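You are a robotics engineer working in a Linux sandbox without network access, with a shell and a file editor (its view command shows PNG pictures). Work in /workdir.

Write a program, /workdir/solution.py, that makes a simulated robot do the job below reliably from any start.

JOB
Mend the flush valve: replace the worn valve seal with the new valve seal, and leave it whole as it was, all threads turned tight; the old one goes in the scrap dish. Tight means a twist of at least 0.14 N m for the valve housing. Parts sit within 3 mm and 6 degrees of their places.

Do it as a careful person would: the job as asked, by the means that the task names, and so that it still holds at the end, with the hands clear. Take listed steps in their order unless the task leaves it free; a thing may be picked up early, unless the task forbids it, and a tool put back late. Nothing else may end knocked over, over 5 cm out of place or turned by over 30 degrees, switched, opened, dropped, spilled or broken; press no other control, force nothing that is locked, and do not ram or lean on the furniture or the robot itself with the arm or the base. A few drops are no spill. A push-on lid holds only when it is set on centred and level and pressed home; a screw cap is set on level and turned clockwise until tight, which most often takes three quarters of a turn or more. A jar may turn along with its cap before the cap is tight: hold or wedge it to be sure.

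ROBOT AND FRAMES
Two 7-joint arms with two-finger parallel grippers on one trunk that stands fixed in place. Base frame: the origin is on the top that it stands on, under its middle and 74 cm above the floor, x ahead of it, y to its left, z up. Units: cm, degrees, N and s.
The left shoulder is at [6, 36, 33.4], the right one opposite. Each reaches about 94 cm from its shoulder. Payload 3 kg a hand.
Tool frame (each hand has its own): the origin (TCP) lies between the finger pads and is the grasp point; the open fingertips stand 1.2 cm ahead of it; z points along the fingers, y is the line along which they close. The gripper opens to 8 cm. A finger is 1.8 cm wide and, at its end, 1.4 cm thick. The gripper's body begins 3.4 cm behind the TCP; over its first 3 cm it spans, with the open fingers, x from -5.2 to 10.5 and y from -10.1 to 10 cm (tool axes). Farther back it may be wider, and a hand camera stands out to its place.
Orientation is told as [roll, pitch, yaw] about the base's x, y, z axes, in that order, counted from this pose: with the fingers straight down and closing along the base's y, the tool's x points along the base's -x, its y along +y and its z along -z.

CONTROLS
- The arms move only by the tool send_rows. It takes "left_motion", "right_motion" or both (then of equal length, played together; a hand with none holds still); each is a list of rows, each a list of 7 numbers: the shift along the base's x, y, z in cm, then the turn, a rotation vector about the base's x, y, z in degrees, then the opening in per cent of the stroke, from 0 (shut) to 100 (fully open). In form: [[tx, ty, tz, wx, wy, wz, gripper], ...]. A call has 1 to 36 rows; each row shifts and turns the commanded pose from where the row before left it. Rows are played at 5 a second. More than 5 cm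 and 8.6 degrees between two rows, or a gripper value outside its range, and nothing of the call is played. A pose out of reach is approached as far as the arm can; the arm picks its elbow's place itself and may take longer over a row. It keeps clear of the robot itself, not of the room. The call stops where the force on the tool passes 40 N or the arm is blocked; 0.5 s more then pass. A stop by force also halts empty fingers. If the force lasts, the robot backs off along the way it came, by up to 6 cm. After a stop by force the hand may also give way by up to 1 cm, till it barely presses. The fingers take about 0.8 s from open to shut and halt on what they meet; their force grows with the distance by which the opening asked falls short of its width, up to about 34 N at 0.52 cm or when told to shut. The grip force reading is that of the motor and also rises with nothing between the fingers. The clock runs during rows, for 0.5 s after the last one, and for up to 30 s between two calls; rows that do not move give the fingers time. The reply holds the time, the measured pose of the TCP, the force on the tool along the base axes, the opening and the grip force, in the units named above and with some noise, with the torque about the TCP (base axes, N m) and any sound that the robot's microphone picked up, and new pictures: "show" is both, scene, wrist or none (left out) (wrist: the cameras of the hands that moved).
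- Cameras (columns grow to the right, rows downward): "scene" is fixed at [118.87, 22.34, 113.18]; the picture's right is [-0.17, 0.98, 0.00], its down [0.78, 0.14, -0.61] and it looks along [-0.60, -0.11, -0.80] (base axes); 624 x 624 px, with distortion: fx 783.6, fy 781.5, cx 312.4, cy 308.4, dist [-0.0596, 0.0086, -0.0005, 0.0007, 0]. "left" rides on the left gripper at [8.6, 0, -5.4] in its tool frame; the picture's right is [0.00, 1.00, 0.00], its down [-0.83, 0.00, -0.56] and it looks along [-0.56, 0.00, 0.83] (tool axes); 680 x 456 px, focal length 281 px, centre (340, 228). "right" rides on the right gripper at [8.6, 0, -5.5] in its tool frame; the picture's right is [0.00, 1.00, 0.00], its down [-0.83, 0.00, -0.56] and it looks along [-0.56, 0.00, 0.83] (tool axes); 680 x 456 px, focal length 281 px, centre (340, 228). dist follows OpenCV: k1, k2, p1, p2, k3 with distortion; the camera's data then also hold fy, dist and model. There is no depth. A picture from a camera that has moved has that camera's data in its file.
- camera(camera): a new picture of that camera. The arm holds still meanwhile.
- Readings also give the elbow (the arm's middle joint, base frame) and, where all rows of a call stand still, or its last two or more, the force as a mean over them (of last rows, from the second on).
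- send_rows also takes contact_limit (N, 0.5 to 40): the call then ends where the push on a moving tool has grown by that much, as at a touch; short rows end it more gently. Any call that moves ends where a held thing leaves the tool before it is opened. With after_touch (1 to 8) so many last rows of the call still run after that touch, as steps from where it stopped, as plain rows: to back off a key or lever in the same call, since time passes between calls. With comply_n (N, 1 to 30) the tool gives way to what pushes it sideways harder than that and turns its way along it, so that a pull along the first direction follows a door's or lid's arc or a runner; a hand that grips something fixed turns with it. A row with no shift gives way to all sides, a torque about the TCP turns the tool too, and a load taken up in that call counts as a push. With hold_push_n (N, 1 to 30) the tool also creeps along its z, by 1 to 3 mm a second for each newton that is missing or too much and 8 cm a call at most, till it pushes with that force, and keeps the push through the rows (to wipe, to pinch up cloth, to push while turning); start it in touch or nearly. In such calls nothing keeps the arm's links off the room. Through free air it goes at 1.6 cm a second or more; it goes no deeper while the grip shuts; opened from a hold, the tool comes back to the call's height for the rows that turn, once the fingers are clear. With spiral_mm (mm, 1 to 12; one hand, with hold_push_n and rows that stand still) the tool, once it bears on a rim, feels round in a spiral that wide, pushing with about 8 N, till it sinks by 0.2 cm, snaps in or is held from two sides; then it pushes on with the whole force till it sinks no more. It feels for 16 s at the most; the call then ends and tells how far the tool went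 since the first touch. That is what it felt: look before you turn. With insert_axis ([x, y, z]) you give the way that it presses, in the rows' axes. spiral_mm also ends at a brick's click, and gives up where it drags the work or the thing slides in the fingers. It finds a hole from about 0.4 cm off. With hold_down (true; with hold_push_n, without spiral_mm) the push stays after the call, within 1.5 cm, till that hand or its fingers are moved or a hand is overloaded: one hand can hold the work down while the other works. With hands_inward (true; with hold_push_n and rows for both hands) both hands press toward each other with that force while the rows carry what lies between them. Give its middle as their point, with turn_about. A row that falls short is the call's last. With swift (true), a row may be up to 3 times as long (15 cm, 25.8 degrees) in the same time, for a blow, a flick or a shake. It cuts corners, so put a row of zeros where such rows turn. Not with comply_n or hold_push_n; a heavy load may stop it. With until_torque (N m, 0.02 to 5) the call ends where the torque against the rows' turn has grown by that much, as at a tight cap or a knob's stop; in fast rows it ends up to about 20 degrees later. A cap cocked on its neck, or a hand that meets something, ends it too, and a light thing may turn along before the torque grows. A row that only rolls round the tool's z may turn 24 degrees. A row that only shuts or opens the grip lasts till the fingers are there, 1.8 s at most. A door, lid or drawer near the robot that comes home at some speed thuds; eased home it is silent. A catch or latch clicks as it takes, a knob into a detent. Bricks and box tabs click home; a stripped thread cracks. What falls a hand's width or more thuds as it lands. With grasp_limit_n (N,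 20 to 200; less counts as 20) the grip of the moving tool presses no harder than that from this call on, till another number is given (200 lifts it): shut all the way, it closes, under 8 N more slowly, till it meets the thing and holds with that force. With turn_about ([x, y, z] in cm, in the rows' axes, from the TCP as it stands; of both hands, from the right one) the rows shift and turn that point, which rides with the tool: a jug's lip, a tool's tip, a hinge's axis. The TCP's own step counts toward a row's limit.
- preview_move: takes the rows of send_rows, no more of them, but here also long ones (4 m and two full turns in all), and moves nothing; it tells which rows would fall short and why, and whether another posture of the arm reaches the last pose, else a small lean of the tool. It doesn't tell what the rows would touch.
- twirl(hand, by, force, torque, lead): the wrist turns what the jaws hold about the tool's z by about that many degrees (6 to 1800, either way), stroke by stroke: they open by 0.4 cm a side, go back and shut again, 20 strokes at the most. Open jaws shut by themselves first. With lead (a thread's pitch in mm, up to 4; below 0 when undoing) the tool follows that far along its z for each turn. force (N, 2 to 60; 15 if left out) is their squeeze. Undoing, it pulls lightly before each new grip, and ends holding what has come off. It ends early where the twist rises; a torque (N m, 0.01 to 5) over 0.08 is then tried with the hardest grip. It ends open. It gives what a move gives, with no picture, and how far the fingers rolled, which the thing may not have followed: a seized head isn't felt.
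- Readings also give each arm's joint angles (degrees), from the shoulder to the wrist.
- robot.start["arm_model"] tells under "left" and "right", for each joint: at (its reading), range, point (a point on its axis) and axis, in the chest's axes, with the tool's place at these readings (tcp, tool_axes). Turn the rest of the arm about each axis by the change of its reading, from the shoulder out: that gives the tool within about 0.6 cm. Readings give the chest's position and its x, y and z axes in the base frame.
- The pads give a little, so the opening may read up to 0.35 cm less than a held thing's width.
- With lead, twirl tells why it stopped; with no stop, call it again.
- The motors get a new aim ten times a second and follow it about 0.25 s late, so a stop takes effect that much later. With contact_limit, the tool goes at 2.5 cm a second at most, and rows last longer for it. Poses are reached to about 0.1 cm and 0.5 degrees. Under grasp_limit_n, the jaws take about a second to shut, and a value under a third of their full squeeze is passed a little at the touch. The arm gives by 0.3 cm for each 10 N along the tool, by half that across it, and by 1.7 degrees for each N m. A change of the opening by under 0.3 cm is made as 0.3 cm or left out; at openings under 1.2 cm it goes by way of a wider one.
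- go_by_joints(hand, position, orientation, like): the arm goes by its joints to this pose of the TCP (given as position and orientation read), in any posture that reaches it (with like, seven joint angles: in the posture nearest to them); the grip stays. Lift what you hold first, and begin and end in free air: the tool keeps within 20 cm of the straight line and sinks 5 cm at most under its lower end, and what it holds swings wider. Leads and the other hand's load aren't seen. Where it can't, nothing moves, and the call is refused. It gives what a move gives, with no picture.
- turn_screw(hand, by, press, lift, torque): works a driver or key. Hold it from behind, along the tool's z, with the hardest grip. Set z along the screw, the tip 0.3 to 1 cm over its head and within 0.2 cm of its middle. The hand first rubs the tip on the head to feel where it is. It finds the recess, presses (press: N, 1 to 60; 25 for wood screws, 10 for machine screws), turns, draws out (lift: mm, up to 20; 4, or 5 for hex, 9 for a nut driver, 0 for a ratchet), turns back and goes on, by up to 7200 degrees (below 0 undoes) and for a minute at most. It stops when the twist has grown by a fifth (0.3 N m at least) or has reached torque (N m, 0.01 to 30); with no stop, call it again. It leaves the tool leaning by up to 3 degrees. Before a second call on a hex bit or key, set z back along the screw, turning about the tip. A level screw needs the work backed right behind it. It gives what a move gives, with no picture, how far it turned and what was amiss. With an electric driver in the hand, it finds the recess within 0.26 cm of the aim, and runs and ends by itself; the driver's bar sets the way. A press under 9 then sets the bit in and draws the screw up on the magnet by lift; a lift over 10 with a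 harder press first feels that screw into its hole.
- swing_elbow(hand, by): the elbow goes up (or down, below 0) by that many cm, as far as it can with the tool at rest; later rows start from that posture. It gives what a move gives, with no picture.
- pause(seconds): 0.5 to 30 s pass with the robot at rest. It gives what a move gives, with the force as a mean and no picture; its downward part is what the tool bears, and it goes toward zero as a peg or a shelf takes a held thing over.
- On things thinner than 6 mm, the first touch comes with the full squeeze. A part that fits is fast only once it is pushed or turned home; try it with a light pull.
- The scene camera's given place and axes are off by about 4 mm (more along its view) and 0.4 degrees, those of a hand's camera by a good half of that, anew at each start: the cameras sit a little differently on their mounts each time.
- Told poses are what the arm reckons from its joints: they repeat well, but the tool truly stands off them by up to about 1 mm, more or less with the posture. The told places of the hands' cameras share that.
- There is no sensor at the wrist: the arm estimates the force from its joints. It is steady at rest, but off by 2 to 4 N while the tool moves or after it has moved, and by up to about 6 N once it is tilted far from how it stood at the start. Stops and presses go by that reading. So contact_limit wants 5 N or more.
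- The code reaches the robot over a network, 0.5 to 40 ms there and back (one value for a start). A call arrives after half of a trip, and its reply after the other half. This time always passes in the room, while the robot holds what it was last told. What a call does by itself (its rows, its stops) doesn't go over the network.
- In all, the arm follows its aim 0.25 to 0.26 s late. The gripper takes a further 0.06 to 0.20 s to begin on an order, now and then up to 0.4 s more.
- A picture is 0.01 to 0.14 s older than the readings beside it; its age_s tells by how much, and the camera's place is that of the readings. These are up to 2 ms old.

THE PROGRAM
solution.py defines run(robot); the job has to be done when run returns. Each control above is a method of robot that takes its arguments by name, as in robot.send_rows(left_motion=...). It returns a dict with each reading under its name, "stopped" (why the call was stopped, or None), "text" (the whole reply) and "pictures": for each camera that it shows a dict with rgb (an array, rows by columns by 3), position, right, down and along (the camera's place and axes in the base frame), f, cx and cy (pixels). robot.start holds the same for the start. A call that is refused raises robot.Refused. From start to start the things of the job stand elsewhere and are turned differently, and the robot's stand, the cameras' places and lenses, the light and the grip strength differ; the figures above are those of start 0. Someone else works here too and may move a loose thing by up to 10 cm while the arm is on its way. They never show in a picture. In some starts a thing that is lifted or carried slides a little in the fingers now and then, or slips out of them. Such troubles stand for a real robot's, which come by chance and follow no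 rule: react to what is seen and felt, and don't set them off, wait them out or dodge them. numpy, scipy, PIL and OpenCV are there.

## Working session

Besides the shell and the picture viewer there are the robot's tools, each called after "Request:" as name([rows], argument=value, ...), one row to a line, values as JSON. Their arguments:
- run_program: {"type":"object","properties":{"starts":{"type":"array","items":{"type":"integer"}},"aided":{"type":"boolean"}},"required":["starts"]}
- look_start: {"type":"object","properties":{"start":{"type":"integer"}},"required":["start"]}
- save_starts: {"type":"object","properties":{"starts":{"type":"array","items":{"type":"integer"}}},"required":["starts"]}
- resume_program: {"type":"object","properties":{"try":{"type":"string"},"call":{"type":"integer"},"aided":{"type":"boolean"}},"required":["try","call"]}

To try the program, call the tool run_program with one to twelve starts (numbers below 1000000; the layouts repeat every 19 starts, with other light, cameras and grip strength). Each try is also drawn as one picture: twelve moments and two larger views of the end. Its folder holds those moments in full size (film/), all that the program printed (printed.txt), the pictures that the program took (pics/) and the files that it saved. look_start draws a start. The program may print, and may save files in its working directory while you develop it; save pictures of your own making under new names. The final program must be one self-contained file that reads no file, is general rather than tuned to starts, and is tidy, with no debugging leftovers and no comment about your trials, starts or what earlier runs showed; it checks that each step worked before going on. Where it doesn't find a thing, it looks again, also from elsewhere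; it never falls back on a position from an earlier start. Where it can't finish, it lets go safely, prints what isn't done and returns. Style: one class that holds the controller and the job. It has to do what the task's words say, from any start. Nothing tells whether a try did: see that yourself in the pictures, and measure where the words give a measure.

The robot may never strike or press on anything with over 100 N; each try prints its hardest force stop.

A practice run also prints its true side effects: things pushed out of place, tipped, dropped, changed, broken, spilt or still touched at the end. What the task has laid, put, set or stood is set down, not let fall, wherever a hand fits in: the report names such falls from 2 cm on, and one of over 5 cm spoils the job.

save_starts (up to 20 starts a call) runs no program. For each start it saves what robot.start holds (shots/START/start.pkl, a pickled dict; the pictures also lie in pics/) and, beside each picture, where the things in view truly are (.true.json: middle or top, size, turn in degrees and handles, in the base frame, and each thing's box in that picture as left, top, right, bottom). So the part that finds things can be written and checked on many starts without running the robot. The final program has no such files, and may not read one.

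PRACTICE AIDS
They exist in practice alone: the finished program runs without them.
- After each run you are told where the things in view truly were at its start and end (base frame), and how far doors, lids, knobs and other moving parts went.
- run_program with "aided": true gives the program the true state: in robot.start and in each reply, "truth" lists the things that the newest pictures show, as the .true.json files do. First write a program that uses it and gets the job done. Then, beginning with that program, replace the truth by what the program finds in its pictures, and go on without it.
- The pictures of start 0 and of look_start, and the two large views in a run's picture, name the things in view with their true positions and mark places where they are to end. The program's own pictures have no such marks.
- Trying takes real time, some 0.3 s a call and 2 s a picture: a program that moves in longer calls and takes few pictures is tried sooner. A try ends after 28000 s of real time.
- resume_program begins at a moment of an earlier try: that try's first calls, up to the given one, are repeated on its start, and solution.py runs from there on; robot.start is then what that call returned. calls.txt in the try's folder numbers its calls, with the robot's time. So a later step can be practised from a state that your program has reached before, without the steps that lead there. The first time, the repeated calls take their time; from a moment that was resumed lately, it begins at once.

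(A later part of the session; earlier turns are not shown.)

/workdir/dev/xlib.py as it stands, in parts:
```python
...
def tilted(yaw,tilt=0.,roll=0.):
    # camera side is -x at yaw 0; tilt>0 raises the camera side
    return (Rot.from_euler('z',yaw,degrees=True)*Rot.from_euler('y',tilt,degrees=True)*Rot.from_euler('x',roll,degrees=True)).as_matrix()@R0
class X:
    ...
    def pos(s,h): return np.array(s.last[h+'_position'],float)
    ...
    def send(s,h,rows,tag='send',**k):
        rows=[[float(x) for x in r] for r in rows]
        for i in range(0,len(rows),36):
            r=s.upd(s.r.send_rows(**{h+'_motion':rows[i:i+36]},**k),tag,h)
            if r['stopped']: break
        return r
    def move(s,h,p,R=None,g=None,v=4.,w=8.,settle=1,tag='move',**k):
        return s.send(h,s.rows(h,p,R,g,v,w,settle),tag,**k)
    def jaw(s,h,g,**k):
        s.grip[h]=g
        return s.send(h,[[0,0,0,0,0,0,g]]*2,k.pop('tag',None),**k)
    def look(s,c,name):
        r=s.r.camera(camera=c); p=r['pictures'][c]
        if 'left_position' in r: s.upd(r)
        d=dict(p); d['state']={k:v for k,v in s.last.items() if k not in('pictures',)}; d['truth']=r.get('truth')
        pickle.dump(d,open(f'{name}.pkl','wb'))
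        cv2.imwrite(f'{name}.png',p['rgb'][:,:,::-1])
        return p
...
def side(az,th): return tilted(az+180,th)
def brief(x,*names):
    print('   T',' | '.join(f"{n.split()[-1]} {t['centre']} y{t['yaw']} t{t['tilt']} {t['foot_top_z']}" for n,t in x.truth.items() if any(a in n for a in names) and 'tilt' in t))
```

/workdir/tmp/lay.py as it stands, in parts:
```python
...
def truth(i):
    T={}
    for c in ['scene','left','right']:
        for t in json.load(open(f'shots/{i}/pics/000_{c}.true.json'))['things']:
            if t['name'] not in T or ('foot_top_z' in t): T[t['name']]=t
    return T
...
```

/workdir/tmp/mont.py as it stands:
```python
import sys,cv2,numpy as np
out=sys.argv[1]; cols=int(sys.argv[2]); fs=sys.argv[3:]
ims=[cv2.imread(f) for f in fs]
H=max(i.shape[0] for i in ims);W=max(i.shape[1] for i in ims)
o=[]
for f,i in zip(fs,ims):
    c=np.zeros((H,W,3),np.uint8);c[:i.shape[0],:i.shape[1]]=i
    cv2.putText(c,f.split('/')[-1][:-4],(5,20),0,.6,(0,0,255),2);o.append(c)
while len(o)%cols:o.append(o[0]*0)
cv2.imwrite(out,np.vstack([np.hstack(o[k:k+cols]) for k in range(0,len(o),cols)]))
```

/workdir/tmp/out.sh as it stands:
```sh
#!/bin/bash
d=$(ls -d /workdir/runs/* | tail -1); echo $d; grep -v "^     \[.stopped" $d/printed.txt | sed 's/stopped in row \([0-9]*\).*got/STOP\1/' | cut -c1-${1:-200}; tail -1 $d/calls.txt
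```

Request:
resume_program(try="runs/007_start16", call=115, aided=true)

```text
start 16: the program ran to its end; ended at 253 s after 56 calls; force stops 3, the hardest at 48 N; side effects: fv base is still touched; picture: runs/009_start16/film.png
truly, at the start (base frame, cm): valve base middle [49.8, -15.3, 6.9], turned 46.0 degrees; new valve seal middle [39.6, -35.1, 1.1], turned 62.0 degrees; valve housing middle [49.8, -15.3, 7.3], turned 46.0 degrees; flush button middle [49.8, -15.3, 13.4], turned 46.0 degrees; scrap dish top [46.8, 24.8, 0.4], turned -105.0 degrees; spares tray middle [39.6, -35.1, 0.6], turned 62.0 degrees; scrap dish middle [46.8, 24.8, 1.1], turned 75.0 degrees; valve leaflet middle [22.7, 5.3, 13.3], turned 97.0 degrees
truly, at the end (base frame, cm): valve base middle [49.7, -14.2, 8.7], turned 43.0 degrees; new valve seal middle [39.6, -35.1, 1.1], turned 62.0 degrees; valve plunger middle [66.0, -22.0, 3.2], turned 52.0 degrees; valve float middle [66.0, -22.0, 1.8], turned 52.0 degrees; valve housing middle [66.0, -8.0, 5.1], turned 45.0 degrees; flush button middle [58.0, -31.9, 1.0], turned 46.0 degrees; worn valve seal middle [49.7, -14.2, 7.4], turned 39.0 degrees; spares tray middle [39.6, -35.1, 0.6], turned 62.0 degrees; valve leaflet middle [22.7, 5.3, 13.3], turned 97.0 degrees; scrap dish middle [46.8, 24.8, 1.1], turned 75.0 degrees
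e other arm); the commanded pose is now the measured one [49.87, -12.25, 8.8] [-178.2, 89.1, -98.4] [2.9, 1.7, 4.4] [0.45, -0.32, -0.06] 1.55 0.2 [12.1, 50.8, 21.3, 107.8, 99.1, 69.9, 19.4]
     ['stopped in row 4 (left hand): the force on the tool passed its limit at 41 N (the readings are from after the stop) (hand on the other arm); the commanded pose is now the measured one']
   T base [49.6, -13.0, 7.3] y50.0 t3 [0.1, 14.5] | seal [49.6, -13.0, 6.1] y46.0 t1 [5.4, 6.9]
move t 247.4 stop None [49.43, -13.79, 7.63] [-0.6, 45.1, -99.8] [0.9, -5.8, -15.1] [0.15, 0.22, 0.05] 4.25 38.8 [-7.1, 22.0, 27.4, 139.0, 91.6, 29.7, 30.4]
   T base [49.6, -13.1, 8.0] y50.0 t3 [0.8, 15.2] | seal [49.5, -13.0, 6.7] y46.0 t1 [6.0, 7.5]
move t 248.9 stop None [49.39, -14.0, 8.34] [-1.3, 44.8, -100.7] [2.0, -9.0, -22.9] [0.06, 0.42, -0.03] 4.28 39.2 [-7.2, 20.5, 27.5, 139.7, 90.4, 30.0, 32.7]
   T base [49.6, -13.3, 8.7] y49.0 t3 [1.5, 15.8] | seal [49.5, -13.2, 7.5] y46.0 t2 [6.7, 8.2]
move t 250.5 stop None [49.38, -14.15, 9.07] [-1.7, 44.4, -101.2] [2.7, -11.2, -29.8] [-0.11, 0.6, -0.12] 4.28 39.2 [-7.3, 19.0, 27.5, 140.3, 89.1, 30.3, 35.0]
   T base [49.6, -13.4, 9.4] y49.0 t3 [2.3, 16.5] | seal [49.5, -13.4, 8.2] y45.0 t2 [7.4, 9.0]
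move t 251.7 stop stopped in row 3 (right hand): the force on the tool passed its limit at 45 N (the readings are from after the stop) (hand on the other arm); the commanded pose is now the measured one [49.38, -14.32, 10.25] [-0.6, 44.4, -100.2] [-0.9, -1.0, -0.6] [0.16, -0.12, 0.14] 3.4 39.3 [-7.4, 16.7, 27.6, 141.3, 88.4, 30.9, 35.9]
     ['stopped in row 3 (right hand): the force on the tool passed its limit at 45 N (the readings are from after the stop) (hand on the other arm); the commanded pose is now the measured one']
   T base [49.6, -13.5, 7.0] y44.0 t1 [0.0, 14.0] | seal [49.6, -13.5, 5.8] y40.0 t5 [4.8, 6.7]
move t 253.1 stop stopped in row 5 (right hand): the force on the tool passed its limit at 48 N (the readings are from after the stop) (hand on the other arm); the commanded pose is now the measured one [49.49, -14.92, 11.95] [-0.3, 43.1, -100.3] [-1.2, -2.1, -2.5] [0.11, -0.17, 0.11] 3.4 38.7 [-7.4, 13.1, 27.4, 142.6, 85.3, 31.3, 40.3]
     ['stopped in row 5 (right hand): the force on the tool passed its limit at 48 N (the readings are from after the stop) (hand on the other arm); the commanded pose is now the measured one']
   T base [49.7, -14.2, 8.7] y43.0 t2 [1.6, 15.8] | seal [49.7, -14.2, 7.5] y39.0 t6 [6.5, 8.5]
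```

```bash
cd /workdir; tmp/out.sh; cd $(ls -d runs/* | tail -1);  python3 ../../tmp/mont.py ../../tmp/m.png 3 j2.png j3.png j4.png j6.png j8.png j9.png
```

```text
/workdir/runs/009_start16
move t 204.2 stop None [48.43, -23.08, 20.05] [-0.2, 0.4, -100.1] [0.4, 0.5, 0.6] [0.09, -0.04, 0.01] 4.03 0.1 [-12.5, -6.3, 29.7, 146.9, 5.8, 38.7, 112.6]
move t 206.1 stop None [49.76, -15.7, 16.98] [0.2, 44.9, -100.1] [0.3, -1.2, -0.1] [0.23, -0.29, 0.1] 6.03 0.1 [-6.6, 4.1, 24.3, 145.0, 81.1, 37.6, 47.0]
move t 211.9 stop None [49.71, -15.67, 4.97] [0.1, 44.9, -100.1] [0.3, -1.0, 0.4] [0.05, -0.13, 0.24] 6.03 0.1 [-8.2, 26.3, 25.9, 137.6, 93.5, 29.2, 24.9]
jaw t 213.7 stop None [49.7, -15.68, 4.97] [0.2, 44.9, -100.0] [0.1, -0.8, 0.4] [0.06, -0.12, 0.24] 4.25 38.8 [-8.2, 26.2, 25.9, 137.7, 93.5, 29.2, 24.8]
move t 214.8 stop None [51.15, -7.3, 8.48] [111.1, 89.9, -168.8] [0.8, 1.0, 1.5] [0.66, 0.0, -0.01] 2.4 0.0 [9.6, 48.6, 17.9, 110.8, 96.3, 73.5, 19.9]
move t 218.8 stop None [49.89, -14.7, 8.45] [115.6, 89.9, -164.3] [2.8, 0.5, 0.8] [0.41, -0.08, 0.02] 2.4 0.1 [14.9, 52.2, 21.4, 104.8, 100.8, 67.6, 20.3]
jaw t 220.2 stop None [49.9, -14.69, 8.44] [132.6, 89.9, -147.9] [2.0, 0.7, 0.8] [0.32, -0.21, -0.04] 0.72 39.2 [14.9, 52.4, 21.3, 104.5, 100.1, 67.9, 20.6]
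send t 221.6 stop None [49.7, -15.67, 5.0] [0.1, 44.8, -100.1] [0.5, -1.5, -3.3] [0.07, -0.09, 0.24] 4.25 39.1 [-8.2, 26.2, 25.9, 137.7, 93.4, 29.2, 25.0]
      o [49.9, -14.68, 8.47] [1.8, 1.3, 2.3]
send t 223.0 stop None [49.72, -15.68, 5.15] [0.1, 44.7, -100.1] [1.3, -2.3, -7.0] [0.03, -0.1, 0.19] 4.25 39.0 [-8.2, 25.9, 25.9, 137.8, 93.3, 29.2, 25.3]
      o [49.91, -14.68, 8.63] [2.0, 2.3, 5.4]
send t 224.3 stop None [49.75, -15.66, 5.27] [0.2, 44.7, -100.0] [1.4, -2.3, -8.1] [0.04, -0.13, 0.17] 4.25 38.5 [-8.2, 25.7, 26.0, 137.9, 93.2, 29.2, 25.5]
      o [49.95, -14.7, 8.67] [1.7, 1.8, 6.2]
send t 225.6 stop None [49.74, -15.64, 5.37] [0.1, 44.7, -100.1] [1.1, -2.3, -9.1] [0.08, -0.12, 0.15] 4.25 38.9 [-8.2, 25.5, 26.0, 137.9, 93.0, 29.3, 25.7]
      o [49.97, -14.68, 8.72] [1.9, 2.0, 6.9]
send t 226.9 stop None [49.74, -15.65, 5.51] [0.1, 44.7, -100.0] [1.2, -2.4, -10.4] [0.04, -0.12, 0.1] 4.25 39.1 [-8.2, 25.2, 26.0, 138.1, 92.9, 29.3, 26.0]
      o [49.97, -14.68, 8.76] [1.6, 1.9, 7.9]
send t 228.2 stop None [49.73, -15.66, 5.65] [0.1, 44.7, -100.1] [1.5, -2.6, -10.2] [0.06, -0.13, 0.13] 4.25 38.6 [-8.2, 25.0, 26.0, 138.2, 92.8, 29.4, 26.2]
      o [49.96, -14.69, 8.75] [2.0, 1.5, 6.9]
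send t 229.6 stop None [49.72, -15.65, 5.84] [0.1, 44.7, -100.1] [1.4, -2.9, -10.1] [0.05, -0.14, 0.14] 4.25 39.2 [-8.2, 24.6, 26.1, 138.3, 92.6, 29.5, 26.5]
      o [49.98, -14.67, 8.76] [2.1, 1.8, 7.4]
send t 230.9 stop None [49.74, -15.63, 5.97] [0.1, 44.7, -100.1] [1.9, -2.9, -10.5] [0.06, -0.11, 0.19] 4.25 38.8 [-8.2, 24.4, 26.1, 138.4, 92.5, 29.5, 26.8]
      o [49.97, -14.68, 8.77] [2.5, 2.0, 7.6]
send t 232.2 stop None [49.73, -15.66, 6.11] [0.1, 44.7, -100.1] [1.9, -2.8, -9.9] [0.08, -0.1, 0.19] 4.25 39.1 [-8.3, 24.1, 26.1, 138.6, 92.4, 29.6, 27.0]
      o [49.96, -14.69, 8.76] [2.5, 2.8, 7.6]
send t 233.5 stop None [49.74, -15.64, 6.27] [0.1, 44.7, -100.1] [1.9, -3.4, -10.1] [0.08, -0.09, 0.18] 4.25 38.9 [-8.3, 23.8, 26.2, 138.7, 92.2, 29.7, 27.4]
      o [49.98, -14.67, 8.77] [2.5, 3.1, 8.0]
send t 234.8 stop None [49.75, -15.65, 6.41] [0.1, 44.7, -100.1] [2.3, -3.3, -10.6] [0.09, -0.06, 0.18] 4.25 39.2 [-8.3, 23.6, 26.2, 138.8, 92.0, 29.7, 27.6]
      o [49.96, -14.67, 8.79] [2.2, 3.2, 8.0]
send t 236.2 stop None [49.73, -15.65, 6.54] [0.1, 44.7, -100.0] [2.5, -3.4, -10.5] [0.08, -0.07, 0.21] 4.25 39.2 [-8.3, 23.3, 26.2, 138.9, 91.9, 29.8, 27.8]
      o [49.96, -14.67, 8.79] [2.6, 3.0, 7.9]
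send t 237.5 stop None [49.75, -15.65, 6.76] [0.1, 44.7, -100.0] [1.6, -2.6, -9.6] [0.02, -0.12, 0.17] 4.25 39.1 [-8.3, 22.9, 26.3, 139.1, 91.7, 29.9, 28.2]
      o [49.95, -14.68, 8.77] [2.4, 2.7, 7.1]
send t 238.8 stop None [49.76, -15.65, 6.84] [0.1, 44.7, -100.1] [1.4, -3.2, -10.0] [0.03, -0.13, 0.16] 4.25 38.6 [-8.3, 22.8, 26.3, 139.1, 91.6, 29.9, 28.4]
      o [49.97, -14.67, 8.78] [2.4, 2.8, 7.5]
   T base [49.9, -15.0, 7.2] y48.0 t0 [0.3, 14.1] | seal [49.9, -14.9, 6.0] y45.0 t1 [5.2, 6.7]
move t 245.8 stop stopped in row 4 (left hand): the force on the tool passed its limit at 41 N (the readings are from after the stop) (hand on the other arm); the commanded pose is now the measured on
   T base [49.6, -13.0, 7.3] y50.0 t3 [0.1, 14.5] | seal [49.6, -13.0, 6.1] y46.0 t1 [5.4, 6.9]
move t 247.4 stop None [49.43, -13.79, 7.63] [-0.6, 45.1, -99.8] [0.9, -5.8, -15.1] [0.15, 0.22, 0.05] 4.25 38.8 [-7.1, 22.0, 27.4, 139.0, 91.6, 29.7, 30.4]
   T base [49.6, -13.1, 8.0] y50.0 t3 [0.8, 15.2] | seal [49.5, -13.0, 6.7] y46.0 t1 [6.0, 7.5]
move t 248.9 stop None [49.39, -14.0, 8.34] [-1.3, 44.8, -100.7] [2.0, -9.0, -22.9] [0.06, 0.42, -0.03] 4.28 39.2 [-7.2, 20.5, 27.5, 139.7, 90.4, 30.0, 32.7]
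   T base [49.6, -13.3, 8.7] y49.0 t3 [1.5, 15.8] | seal [49.5, -13.2, 7.5] y46.0 t2 [6.7, 8.2]
move t 250.5 stop None [49.38, -14.15, 9.07] [-1.7, 44.4, -101.2] [2.7, -11.2, -29.8] [-0.11, 0.6, -0.12] 4.28 39.2 [-7.3, 19.0, 27.5, 140.3, 89.1, 30.3, 35.0]
   T base [49.6, -13.4, 9.4] y49.0 t3 [2.3, 16.5] | seal [49.5, -13.4, 8.2] y45.0 t2 [7.4, 9.0]
move t 251.7 stop stopped in row 3 (right hand): the force on the tool passed its limit at 45 N (the readings are from after the stop) (hand on the other arm); the commanded pose is now the measured o
   T base [49.6, -13.5, 7.0] y44.0 t1 [0.0, 14.0] | seal [49.6, -13.5, 5.8] y40.0 t5 [4.8, 6.7]
move t 253.1 stop stopped in row 5 (right hand): the force on the tool passed its limit at 48 N (the readings are from after the stop) (hand on the other arm); the commanded pose is now the measured o
   T base [49.7, -14.2, 8.7] y43.0 t2 [1.6, 15.8] | seal [49.7, -14.2, 7.5] y39.0 t6 [6.5, 8.5]
171 253.2 s camera
```

View /workdir/tmp/m.png

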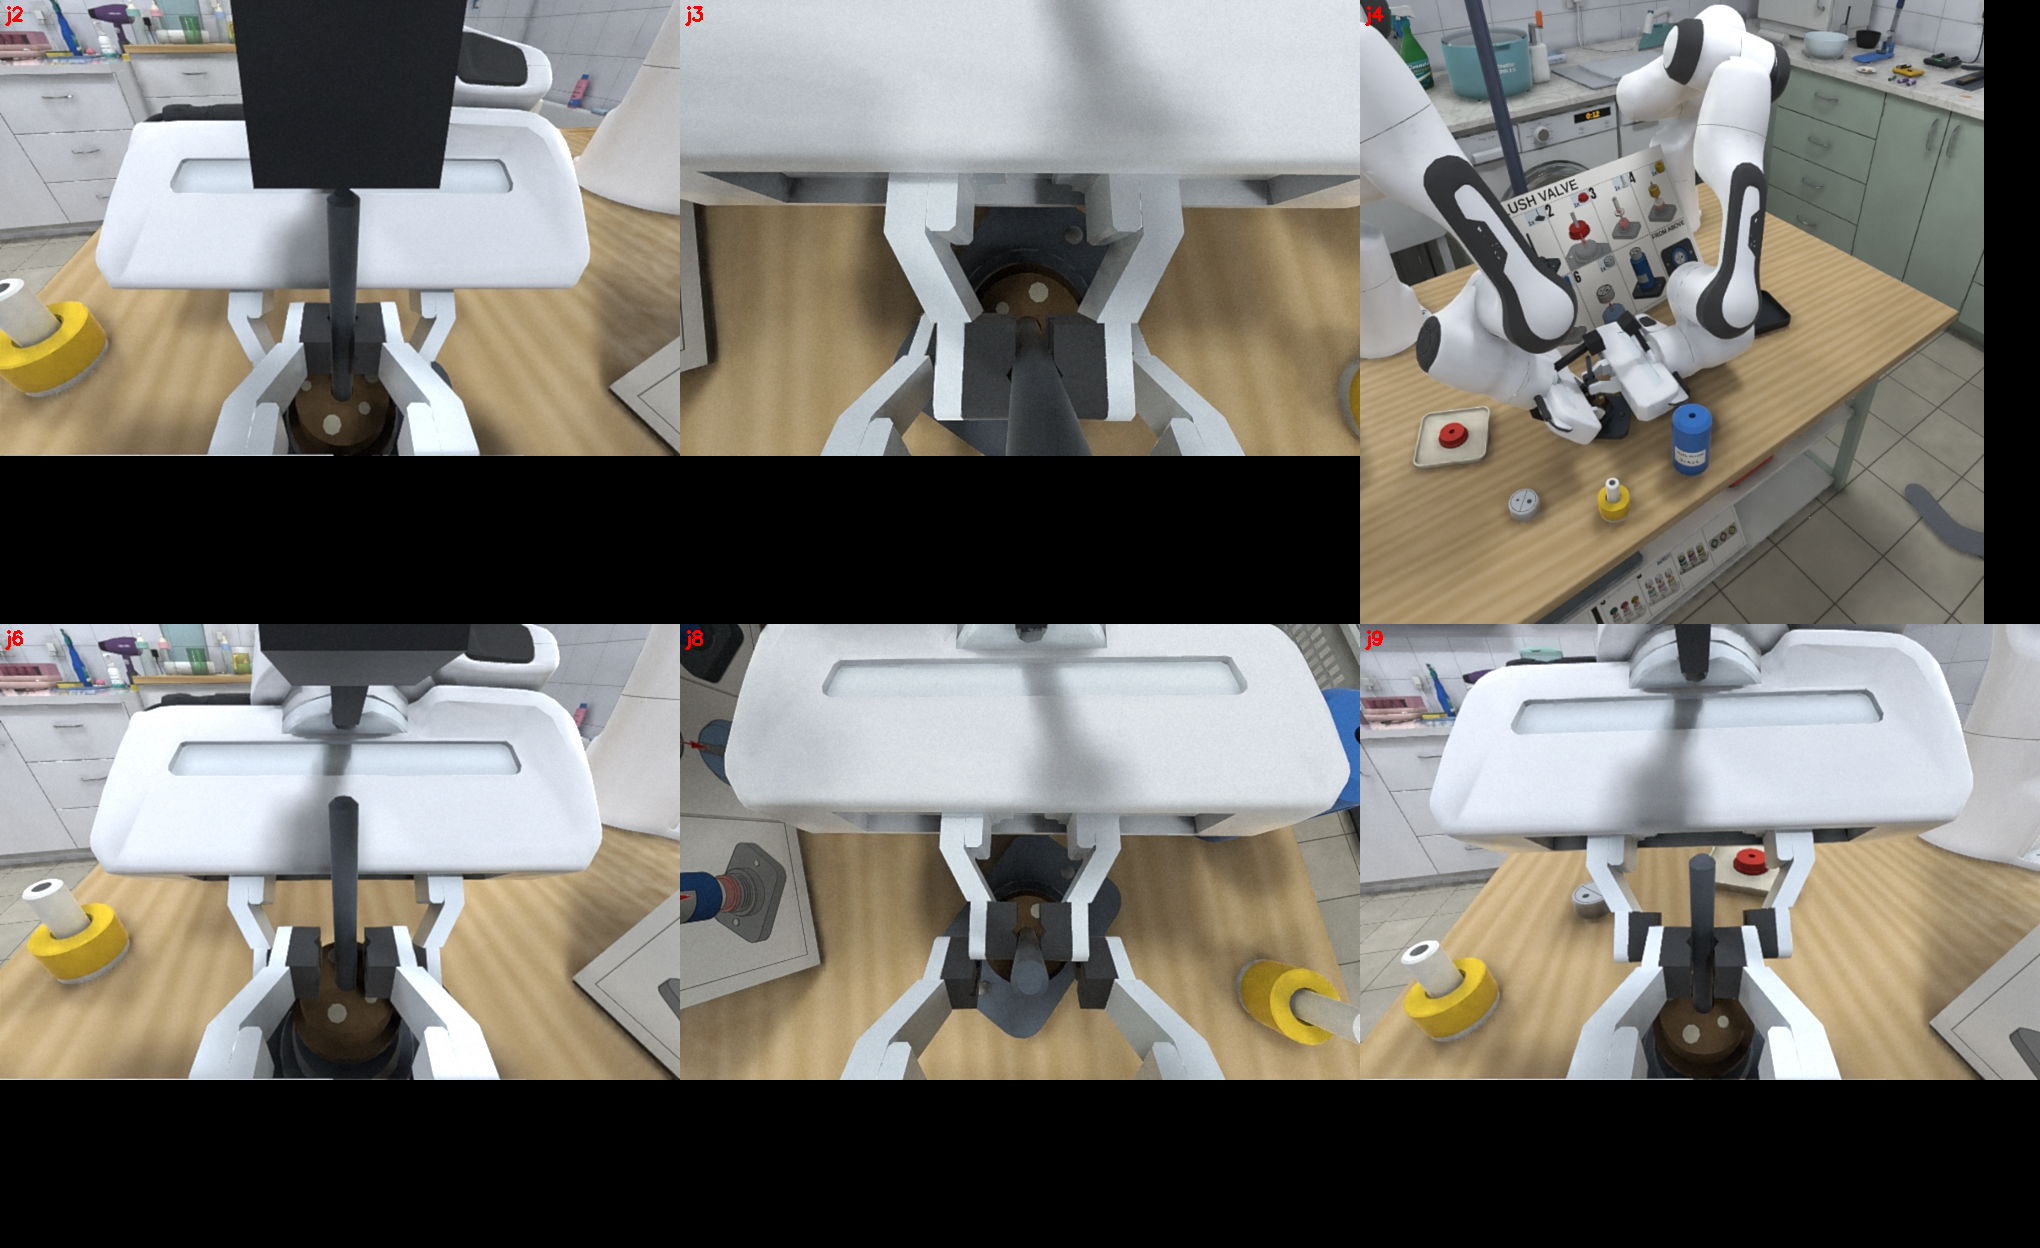

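```bash
cd /workdir; grep -n "" runs/009_start16/calls.txt | sed -n '133,142p' | cut -d: -f2; cat > dev/e8.py <<'E'
def run(robot):
    x=X(robot); h='right'; o='left'
    x.grip={'left':100,'right':0}
    V=np.array([49.8,-15.2,0]); N=dict(tag=None)
    f=np.array([np.cos(np.radians(80)),np.sin(np.radians(80)),0])
    x.move(o,V+8*f+[0,0,12.6],side(-100,90),g=30,v=2); x.look(o,'j1')
    x.move(o,V+.5*f+[0,0,12.6],side(-100,90),v=.5,contact_limit=5)
    x.jaw(o,0,grasp_limit_n=200,tag='jaw'); x.look(o,'j2')
    for i in range(11):
        r=x.send(h,[[0,0,.2,0,0,0,0]]*2+[[0]*7,[0]*7,[0]*7]); print('      o',r['left_position'],r['left_force'])
        if r['stopped']: break
    x.look(h,'j5'); brief(x,'base','worn')
E
cat dev/xlib.py dev/e8.py > solution.py
```

```text
133 206.1 s camera
134 211.9 s send_rows
135 213.7 s send_rows
136 214.8 s send_rows
137 214.9 s camera
138 218.8 s send_rows
139 220.2 s send_rows
140 220.2 s camera
141 220.2 s camera
142 220.3 s camera
```

Request:
resume_program(try="runs/009_start16", call=135, aided=true)

```text
start 16: the program ran to its end; ended at 237 s after 17 calls; force stops 0; side effects: fv base is still touched; fv worn is still touched; picture: runs/010_start16/film.png
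truly, at the start (base frame, cm): valve base middle [49.8, -15.3, 6.9], turned 46.0 degrees; new valve seal middle [39.6, -35.1, 1.1], turned 62.0 degrees; valve housing middle [49.8, -15.3, 7.3], turned 46.0 degrees; flush button middle [49.8, -15.3, 13.4], turned 46.0 degrees; scrap dish top [46.8, 24.8, 0.4], turned -105.0 degrees; spares tray middle [39.6, -35.1, 0.6], turned 62.0 degrees; scrap dish middle [46.8, 24.8, 1.1], turned 75.0 degrees; valve leaflet middle [22.7, 5.3, 13.3], turned 97.0 degrees
truly, at the end (base frame, cm): valve base middle [49.8, -15.0, 7.2], turned 48.0 degrees; new valve seal middle [39.6, -35.1, 1.1], turned 62.0 degrees; valve plunger middle [66.0, -22.0, 3.2], turned 52.0 degrees; valve float middle [66.0, -22.0, 1.8], turned 52.0 degrees; valve housing middle [66.0, -8.0, 5.1], turned 45.0 degrees; flush button middle [58.0, -31.9, 1.0], turned 46.0 degrees; worn valve seal middle [49.8, -14.9, 8.5], turned 45.0 degrees; spares tray middle [39.6, -35.1, 0.6], turned 62.0 degrees; valve leaflet middle [22.7, 5.3, 13.3], turned 97.0 degrees; scrap dish middle [46.8, 24.8, 1.1], turned 75.0 degrees
 67.4, 22.8]
jaw t 220.2 stop None [49.86, -14.65, 12.59] [150.9, 90.0, -129.4] [2.6, -0.1, 1.9] [0.42, 0.01, 0.09] 0.72 39.1 [14.3, 46.3, 22.2, 108.1, 101.2, 67.4, 22.8]
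send t 221.7 stop None [49.65, -15.7, 5.22] [0.1, 44.7, -100.0] [0.8, -2.2, -8.4] [0.05, -0.1, 0.15] 4.25 38.5 [-8.2, 25.7, 26.0, 137.9, 93.3, 29.2, 25.3]
      o [49.84, -14.71, 12.83] [1.8, 1.8, 6.4]
send t 223.3 stop None [49.7, -15.64, 5.54] [0.1, 44.7, -100.0] [1.0, -2.0, -10.0] [0.02, -0.08, 0.17] 4.25 38.7 [-8.2, 25.2, 26.1, 138.2, 93.0, 29.3, 25.9]
      o [49.9, -14.68, 12.89] [1.3, 1.5, 8.8]
send t 224.8 stop None [49.7, -15.65, 6.01] [0.2, 44.7, -100.0] [0.8, -0.7, -8.8] [-0.01, 0.0, 0.12] 4.25 38.9 [-8.3, 24.3, 26.1, 138.6, 92.5, 29.6, 26.8]
      o [49.9, -14.72, 12.87] [1.6, 0.0, 8.0]
send t 226.3 stop None [49.72, -15.63, 6.37] [0.1, 44.7, -100.0] [0.9, -1.1, -9.0] [-0.08, -0.02, 0.06] 4.25 38.5 [-8.3, 23.6, 26.2, 138.8, 92.2, 29.7, 27.4]
      o [49.9, -14.71, 12.88] [1.5, 0.5, 8.8]
send t 227.8 stop None [49.7, -15.59, 6.75] [0.2, 44.7, -100.0] [0.8, -1.2, -9.0] [-0.05, -0.08, 0.07] 4.25 38.8 [-8.3, 22.9, 26.3, 139.1, 91.8, 29.9, 28.1]
      o [49.9, -14.7, 12.88] [1.5, 0.2, 8.5]
send t 229.3 stop None [49.7, -15.61, 7.15] [0.2, 44.7, -100.0] [1.0, -1.1, -9.1] [-0.04, -0.1, 0.1] 4.25 39.2 [-8.4, 22.2, 26.4, 139.4, 91.4, 30.1, 28.8]
      o [49.9, -14.71, 12.87] [2.5, -0.5, 8.4]
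send t 230.9 stop None [49.73, -15.7, 7.82] [0.2, 44.8, -100.0] [0.8, -0.5, -7.9] [0.03, -0.08, 0.21] 4.25 38.9 [-8.5, 20.9, 26.5, 139.9, 90.6, 30.5, 30.1]
      o [49.9, -14.75, 12.85] [3.5, -1.0, 7.4]
send t 232.4 stop None [49.7, -15.68, 8.17] [0.1, 44.7, -100.0] [1.1, -1.4, -8.1] [0.04, -0.07, 0.14] 4.25 39.4 [-8.5, 20.2, 26.6, 140.2, 90.3, 30.7, 30.7]
      o [49.89, -14.73, 12.85] [2.9, 0.3, 8.2]
send t 233.9 stop None [49.71, -15.68, 8.63] [0.2, 44.8, -100.0] [0.8, -2.2, -8.3] [0.12, -0.06, 0.16] 4.25 39.6 [-8.6, 19.4, 26.6, 140.5, 89.9, 31.0, 31.5]
      o [49.89, -14.73, 12.86] [2.2, -0.2, 8.1]
send t 235.4 stop None [49.73, -15.7, 9.03] [0.1, 44.8, -100.0] [-0.5, -1.3, -8.1] [0.1, -0.1, 0.13] 4.25 38.9 [-8.6, 18.7, 26.7, 140.8, 89.3, 31.2, 32.4]
      o [49.92, -14.75, 12.87] [2.5, -0.8, 7.7]
send t 236.9 stop None [49.67, -15.68, 9.39] [0.1, 44.7, -100.0] [0.4, -2.6, -8.0] [0.12, -0.11, 0.11] 4.25 38.7 [-8.6, 18.0, 26.7, 141.1, 89.1, 31.4, 33.0]
      o [49.88, -14.74, 12.86] [1.1, -0.9, 8.0]
   T base [49.8, -15.0, 7.2] y48.0 t1 [0.2, 14.1] | seal [49.8, -14.9, 8.5] y45.0 t1 [7.8, 9.2]
```

```bash
cd /workdir; tmp/out.sh 130
```

```text
/workdir/runs/010_start16
move t 215.1 stop None [51.22, -7.33, 12.66] [113.2, 90.0, -166.6] [1.2, -0.3, 1.0] [0.53, 0.04, -0.13] 2.4 0.0 [8.9, 42.6, 18.8, 
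move t 218.8 stop None [49.84, -14.65, 12.58] [117.2, 90.0, -163.1] [1.9, 0.6, 1.2] [0.43, -0.04, 0.13] 2.4 0.1 [14.3, 46.3, 22.2,
jaw t 220.2 stop None [49.86, -14.65, 12.59] [150.9, 90.0, -129.4] [2.6, -0.1, 1.9] [0.42, 0.01, 0.09] 0.72 39.1 [14.3, 46.3, 22.2
send t 221.7 stop None [49.65, -15.7, 5.22] [0.1, 44.7, -100.0] [0.8, -2.2, -8.4] [0.05, -0.1, 0.15] 4.25 38.5 [-8.2, 25.7, 26.0, 
      o [49.84, -14.71, 12.83] [1.8, 1.8, 6.4]
send t 223.3 stop None [49.7, -15.64, 5.54] [0.1, 44.7, -100.0] [1.0, -2.0, -10.0] [0.02, -0.08, 0.17] 4.25 38.7 [-8.2, 25.2, 26.1
      o [49.9, -14.68, 12.89] [1.3, 1.5, 8.8]
send t 224.8 stop None [49.7, -15.65, 6.01] [0.2, 44.7, -100.0] [0.8, -0.7, -8.8] [-0.01, 0.0, 0.12] 4.25 38.9 [-8.3, 24.3, 26.1, 
      o [49.9, -14.72, 12.87] [1.6, 0.0, 8.0]
send t 226.3 stop None [49.72, -15.63, 6.37] [0.1, 44.7, -100.0] [0.9, -1.1, -9.0] [-0.08, -0.02, 0.06] 4.25 38.5 [-8.3, 23.6, 26.
      o [49.9, -14.71, 12.88] [1.5, 0.5, 8.8]
send t 227.8 stop None [49.7, -15.59, 6.75] [0.2, 44.7, -100.0] [0.8, -1.2, -9.0] [-0.05, -0.08, 0.07] 4.25 38.8 [-8.3, 22.9, 26.3
      o [49.9, -14.7, 12.88] [1.5, 0.2, 8.5]
send t 229.3 stop None [49.7, -15.61, 7.15] [0.2, 44.7, -100.0] [1.0, -1.1, -9.1] [-0.04, -0.1, 0.1] 4.25 39.2 [-8.4, 22.2, 26.4, 
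      o [49.9, -14.71, 12.87] [2.5, -0.5, 8.4]
send t 230.9 stop None [49.73, -15.7, 7.82] [0.2, 44.8, -100.0] [0.8, -0.5, -7.9] [0.03, -0.08, 0.21] 4.25 38.9 [-8.5, 20.9, 26.5,
      o [49.9, -14.75, 12.85] [3.5, -1.0, 7.4]
send t 232.4 stop None [49.7, -15.68, 8.17] [0.1, 44.7, -100.0] [1.1, -1.4, -8.1] [0.04, -0.07, 0.14] 4.25 39.4 [-8.5, 20.2, 26.6,
      o [49.89, -14.73, 12.85] [2.9, 0.3, 8.2]
send t 233.9 stop None [49.71, -15.68, 8.63] [0.2, 44.8, -100.0] [0.8, -2.2, -8.3] [0.12, -0.06, 0.16] 4.25 39.6 [-8.6, 19.4, 26.6
      o [49.89, -14.73, 12.86] [2.2, -0.2, 8.1]
send t 235.4 stop None [49.73, -15.7, 9.03] [0.1, 44.8, -100.0] [-0.5, -1.3, -8.1] [0.1, -0.1, 0.13] 4.25 38.9 [-8.6, 18.7, 26.7, 
      o [49.92, -14.75, 12.87] [2.5, -0.8, 7.7]
send t 236.9 stop None [49.67, -15.68, 9.39] [0.1, 44.7, -100.0] [0.4, -2.6, -8.0] [0.12, -0.11, 0.11] 4.25 38.7 [-8.6, 18.0, 26.7
      o [49.88, -14.74, 12.86] [1.1, -0.9, 8.0]
   T base [49.8, -15.0, 7.2] y48.0 t1 [0.2, 14.1] | seal [49.8, -14.9, 8.5] y45.0 t1 [7.8, 9.2]
152 237.0 s camera
```

```bash
cd /workdir; cat > dev/e9.py <<'E'
def run(robot):
    x=X(robot); h='right'; o='left'
    x.grip={'left':0,'right':0}
    V=np.array([49.8,-15.0,0]); N=dict(tag=None)
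    f=np.array([np.cos(np.radians(80)),np.sin(np.radians(80)),0])
    x.move(h,x.pos(h)+[0,0,1.1],v=.3)
    x.send(h,[[0,0,-.2,0,0,0,0]]+[[0]*7]*2)
    x.jaw(o,30,tag='jaw'); x.move(o,V+6*f+[0,0,12.6],v=1,contact_limit=8);x.move(o,V+6*f+[0,0,7],v=1.5); x.look(o,'k0'); brief(x,'base','worn')
    V=np.array(x.truth['valve base']['centre'])*[1,1,0]
    x.move(o,V+.5*f+[0,0,7],v=.5,contact_limit=6); x.jaw(o,0,tag='jaw')
    for i in range(12):
        r=x.send(h,[[0,0,.25,0,0,0,0]]*2+[[0]*7]*2)
        if r['stopped']: break
    x.look(h,'k1');x.look(o,'k2'); brief(x,'base','worn')
    x.jaw(o,60); x.move(o,V+12*f+[0,0,9],v=2,**N); x.move(o,V+12*f+[0,0,30],**N); x.move(o,[50,45,35],tilted(80),**N)
    D=np.array([46.8,24.8,0])
    x.move(h,D-.5*f+[0,0,20]); x.look(h,'k3');x.move(h,D-.5*f+[0,0,5],v=2);x.move(h,D-.5*f+[0,0,1],v=.2,contact_limit=5); x.look(h,'k4'); x.look('scene','k5'); brief(x,'worn','dish')
    x.jaw(h,70); x.move(h,D-.5*f+[0,0,20],v=2); x.look(h,'k6'); brief(x,'worn','dish')
    S=np.array([39.6,-35.1,0]); R=tilted(0)
    x.move(h,[50,0,30],tilted(-60),**N); x.move(h,S+[0,0,25],R,**N); x.move(h,S+[0,0,8],R,g=80,**N); x.look(h,'k7')
    x.move(h,S+[0,0,1.75],v=.5,contact_limit=5); x.jaw(h,0,grasp_limit_n=200,tag='jaw'); x.look(h,'k8')
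    x.move(h,S+[0,0,20],**N); x.look(h,'k9'); brief(x,'new')
    x.move(h,V+[0,0,20],R); x.look(h,'k10'); brief(x,'new','base')
E
cat dev/xlib.py dev/e9.py > solution.py
```

```text
(no output)
```

Request:
resume_program(try="runs/010_start16", call=152, aided=true)

```text
start 16: the program ran to its end; ended at 306 s after 46 calls; force stops 0; side effects: fv seal is still touched; picture: runs/011_start16/film.png
truly, at the start (base frame, cm): valve base middle [49.8, -15.3, 6.9], turned 46.0 degrees; new valve seal middle [39.6, -35.1, 1.1], turned 62.0 degrees; valve housing middle [49.8, -15.3, 7.3], turned 46.0 degrees; flush button middle [49.8, -15.3, 13.4], turned 46.0 degrees; scrap dish top [46.8, 24.8, 0.4], turned -105.0 degrees; spares tray middle [39.6, -35.1, 0.6], turned 62.0 degrees; scrap dish middle [46.8, 24.8, 1.1], turned 75.0 degrees; valve leaflet middle [22.7, 5.3, 13.3], turned 97.0 degrees
truly, at the end (base frame, cm): valve base middle [49.9, -15.0, 6.9], turned 49.0 degrees; new valve seal middle [49.4, -15.1, 19.4], turned 74.0 degrees; valve plunger middle [66.0, -22.0, 3.2], turned 52.0 degrees; valve float middle [66.0, -22.0, 1.8], turned 52.0 degrees; valve housing middle [66.0, -8.0, 5.1], turned 45.0 degrees; flush button middle [58.0, -31.9, 1.0], turned 46.0 degrees; worn valve seal middle [46.9, 25.1, 1.1], turned 45.0 degrees; scrap dish top [46.8, 24.8, 0.4], turned -105.0 degrees; spares tray middle [39.6, -35.1, 0.6], turned 62.0 degrees; valve leaflet middle [22.7, 5.3, 13.3], turned 97.0 degrees; scrap dish middle [46.8, 24.8, 1.1], turned 75.0 degrees
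.1, 26.9, 143.9, 83.8, 34.9, 42.1]
send t 261.4 stop None [49.7, -15.69, 14.72] [0.2, 44.7, -100.0] [1.5, -3.1, -8.5] [0.07, -0.15, 0.09] 4.25 39.3 [-8.9, 8.1, 27.0, 144.1, 83.3, 35.3, 43.1]
send t 262.7 stop None [49.68, -15.71, 15.33] [0.2, 44.8, -100.0] [2.7, -1.4, -4.7] [0.12, -0.04, 0.2] 4.25 38.9 [-9.0, 7.0, 26.9, 144.5, 82.7, 35.9, 44.0]
send t 264.0 stop None [49.65, -15.73, 15.93] [0.2, 44.9, -100.0] [1.8, -1.2, -0.8] [0.19, -0.04, 0.22] 4.25 39.3 [-9.0, 5.9, 26.9, 144.8, 82.1, 36.5, 45.0]
send t 265.4 stop None [49.66, -15.75, 16.43] [0.2, 44.9, -100.0] [1.1, -1.4, -0.6] [0.21, -0.07, 0.13] 4.25 39.1 [-9.1, 5.0, 26.8, 144.9, 81.5, 37.0, 46.0]
   T base [49.9, -15.0, 7.1] y49.0 t0 [0.1, 14.0] | seal [49.8, -15.0, 15.6] y45.0 t1 [14.8, 16.3]
move t 277.6 stop None [46.83, 24.29, 19.81] [0.2, 45.1, -99.9] [0.8, -1.5, 0.0] [0.05, -0.09, 0.19] 4.25 38.9 [35.6, 33.6, 26.5, 105.6, 62.9, 5.0, 91.6]
move t 280.8 stop None [46.64, 24.35, 4.97] [0.2, 45.1, -99.9] [-1.0, -0.9, 0.7] [0.09, -0.19, 0.04] 4.25 38.4 [20.8, 63.6, 49.7, 94.1, 68.8, -13.2, 61.1]
move t 284.8 stop stopped in row 18 (right hand): the force on the tool changed by as much as was asked; the commanded pose now lies on the row's line, as far along as the tool got [46.72, 24.37, 1.96] [0.2, 45.1, -99.9] [-0.5, -1.6, 1.3] [0.12, -0.14, 0.2] 4.25 39.2 [19.5, 70.1, 52.4, 91.5, 65.0, -15.7, 59.3]
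     ["stopped in row 18 (right hand): the force on the tool changed by as much as was asked; the commanded pose now lies on the row's line, as far along as the tool got"]
   T seal [46.9, 25.1, 1.1] y45.0 t0 [0.4, 1.8] | dish [46.8, 24.8, 1.1] y75.0 t0 [0.0, 2.2]
move t 288.8 stop None [46.67, 24.25, 20.07] [0.2, 45.1, -99.9] [0.5, -1.1, 0.3] [0.01, -0.08, 0.06] 5.55 0.1 [36.5, 33.0, 25.6, 105.9, 63.7, 5.5, 91.5]
   T seal [46.9, 25.1, 1.1] y45.0 t0 [0.4, 1.8] | dish [46.8, 24.8, 1.1] y75.0 t0 [0.0, 2.2]
move t 299.2 stop None [39.61, -35.0, 1.75] [0.1, 0.0, -0.3] [-0.9, 1.2, -1.1] [-0.06, -0.13, 0.01] 6.35 0.0 [12.8, 18.4, -1.3, 161.0, 40.6, 0.7, -28.7]
jaw t 301.0 stop None [39.61, -35.0, 1.75] [0.1, 0.0, -0.3] [-1.1, 1.2, -0.9] [-0.08, -0.15, 0.01] 3.58 35.1 [12.8, 18.4, -1.3, 161.0, 40.6, 0.7, -28.7]
   T seal [39.2, -35.1, 19.4] y74.0 t0 [18.6, 20.1]
move t 305.7 stop None [49.84, -15.1, 20.08] [-0.1, 0.2, 0.0] [0.2, 0.1, -1.0] [0.0, 0.08, -0.03] 3.58 34.8 [44.6, 1.0, -19.1, 138.9, 0.5, 40.4, 25.1]
   T base [49.9, -15.0, 6.9] y49.0 t0 [0.0, 13.8] | seal [49.4, -15.1, 19.4] y74.0 t1 [18.7, 20.2]
```

```bash
cd /workdir; tmp/out.sh 135; cd $(ls -d runs/* | tail -1);  python3 ../../tmp/mont.py ../../tmp/m.png 3 k1.png k2.png k4.png k7.png k8.png k10.png
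```

```text
/workdir/runs/011_start16
move t 238.5 stop None [49.67, -15.66, 10.44] [0.2, 44.7, -100.0] [0.3, -3.3, -8.9] [0.15, -0.16, 0.03] 4.25 39.1 [-8.7, 15.9, 26.9, 14
send t 239.7 stop None [49.67, -15.72, 10.34] [0.1, 44.8, -100.0] [-1.4, -0.8, -4.4] [0.14, -0.17, 0.08] 4.25 39.1 [-8.7, 16.2, 26.8, 1
jaw t 240.8 stop None [49.87, -14.61, 12.64] [173.3, 89.8, -107.0] [1.5, 0.3, 1.5] [0.51, -0.3, 0.1] 2.42 0.0 [14.2, 46.3, 22.2, 108.1,
move t 243.7 stop None [50.78, -9.17, 12.53] [172.3, 89.9, -108.0] [0.6, -1.4, 2.1] [0.58, -0.21, 0.08] 2.42 0.1 [9.7, 43.8, 20.3, 112.
move t 245.2 stop None [50.82, -9.1, 7.01] [-178.7, 89.8, -99.0] [0.6, 1.3, 3.2] [0.53, -0.09, 0.19] 2.42 0.1 [11.6, 51.6, 17.8, 107.9,
   T base [49.8, -15.0, 7.1] y48.0 t0 [0.2, 14.1] | seal [49.8, -15.0, 9.5] y45.0 t1 [8.8, 10.2]
move t 248.2 stop None [50.0, -14.47, 7.02] [171.8, 89.8, -108.5] [2.7, -0.3, 1.7] [0.63, -0.2, -0.17] 2.42 0.1 [15.4, 54.3, 20.4, 103.
jaw t 249.5 stop None [49.97, -14.47, 7.01] [-156.8, 89.8, -77.1] [1.3, 0.0, 1.8] [0.6, -0.22, -0.24] 0.75 39.3 [15.4, 54.3, 20.4, 103.
send t 250.8 stop None [49.76, -15.73, 10.73] [0.2, 44.7, -100.1] [1.3, -3.9, -8.9] [0.07, -0.22, 0.0] 4.25 38.4 [-8.7, 15.5, 26.8, 141
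send t 252.2 stop None [49.76, -15.72, 11.22] [0.1, 44.7, -100.1] [0.5, -3.8, -9.2] [0.02, -0.29, -0.07] 4.25 38.4 [-8.7, 14.6, 26.8, 1
send t 253.5 stop None [49.75, -15.73, 11.75] [0.1, 44.7, -100.1] [0.2, -2.8, -9.1] [0.06, -0.33, -0.08] 4.25 39.3 [-8.8, 13.6, 26.9, 1
send t 254.8 stop None [49.77, -15.71, 12.23] [0.1, 44.7, -100.1] [0.8, -2.9, -9.3] [-0.05, -0.31, -0.01] 4.25 38.8 [-8.8, 12.7, 26.9, 
send t 256.1 stop None [49.74, -15.73, 12.69] [0.1, 44.7, -100.1] [1.6, -2.5, -8.2] [-0.07, -0.18, 0.05] 4.25 39.1 [-8.8, 11.8, 26.9, 1
send t 257.4 stop None [49.75, -15.73, 13.22] [0.1, 44.7, -100.1] [1.4, -3.1, -8.6] [0.04, -0.19, 0.04] 4.25 39.0 [-8.9, 10.8, 26.9, 14
send t 258.8 stop None [49.75, -15.71, 13.75] [0.1, 44.7, -100.1] [2.2, -2.6, -7.7] [0.01, -0.11, 0.11] 4.25 39.0 [-8.9, 9.9, 26.9, 143
send t 260.1 stop None [49.72, -15.69, 14.17] [0.1, 44.7, -100.1] [1.3, -3.2, -8.7] [0.09, -0.18, 0.08] 4.25 38.9 [-8.9, 9.1, 26.9, 143
send t 261.4 stop None [49.7, -15.69, 14.72] [0.2, 44.7, -100.0] [1.5, -3.1, -8.5] [0.07, -0.15, 0.09] 4.25 39.3 [-8.9, 8.1, 27.0, 144.
send t 262.7 stop None [49.68, -15.71, 15.33] [0.2, 44.8, -100.0] [2.7, -1.4, -4.7] [0.12, -0.04, 0.2] 4.25 38.9 [-9.0, 7.0, 26.9, 144.
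send t 264.0 stop None [49.65, -15.73, 15.93] [0.2, 44.9, -100.0] [1.8, -1.2, -0.8] [0.19, -0.04, 0.22] 4.25 39.3 [-9.0, 5.9, 26.9, 144
send t 265.4 stop None [49.66, -15.75, 16.43] [0.2, 44.9, -100.0] [1.1, -1.4, -0.6] [0.21, -0.07, 0.13] 4.25 39.1 [-9.1, 5.0, 26.8, 144
   T base [49.9, -15.0, 7.1] y49.0 t0 [0.1, 14.0] | seal [49.8, -15.0, 15.6] y45.0 t1 [14.8, 16.3]
move t 277.6 stop None [46.83, 24.29, 19.81] [0.2, 45.1, -99.9] [0.8, -1.5, 0.0] [0.05, -0.09, 0.19] 4.25 38.9 [35.6, 33.6, 26.5, 105.6
move t 280.8 stop None [46.64, 24.35, 4.97] [0.2, 45.1, -99.9] [-1.0, -0.9, 0.7] [0.09, -0.19, 0.04] 4.25 38.4 [20.8, 63.6, 49.7, 94.1,
move t 284.8 stop STOP18 [46.72, 24.37, 1.96] [0.2, 45.1, -99.9] [-0.5, -1.6, 1.3] [0.12, -0.14, 0.2] 4.25 39.2 [19.5, 70.1, 52.4, 91.5
   T seal [46.9, 25.1, 1.1] y45.0 t0 [0.4, 1.8] | dish [46.8, 24.8, 1.1] y75.0 t0 [0.0, 2.2]
move t 288.8 stop None [46.67, 24.25, 20.07] [0.2, 45.1, -99.9] [0.5, -1.1, 0.3] [0.01, -0.08, 0.06] 5.55 0.1 [36.5, 33.0, 25.6, 105.9,
   T seal [46.9, 25.1, 1.1] y45.0 t0 [0.4, 1.8] | dish [46.8, 24.8, 1.1] y75.0 t0 [0.0, 2.2]
move t 299.2 stop None [39.61, -35.0, 1.75] [0.1, 0.0, -0.3] [-0.9, 1.2, -1.1] [-0.06, -0.13, 0.01] 6.35 0.0 [12.8, 18.4, -1.3, 161.0, 
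jaw t 301.0 stop None [39.61, -35.0, 1.75] [0.1, 0.0, -0.3] [-1.1, 1.2, -0.9] [-0.08, -0.15, 0.01] 3.58 35.1 [12.8, 18.4, -1.3, 161.0, 
   T seal [39.2, -35.1, 19.4] y74.0 t0 [18.6, 20.1]
move t 305.7 stop None [49.84, -15.1, 20.08] [-0.1, 0.2, 0.0] [0.2, 0.1, -1.0] [0.0, 0.08, -0.03] 3.58 34.8 [44.6, 1.0, -19.1, 138.9, 0
   T base [49.9, -15.0, 6.9] y49.0 t0 [0.0, 13.8] | seal [49.4, -15.1, 19.4] y74.0 t1 [18.7, 20.2]
198 305.7 s camera
```

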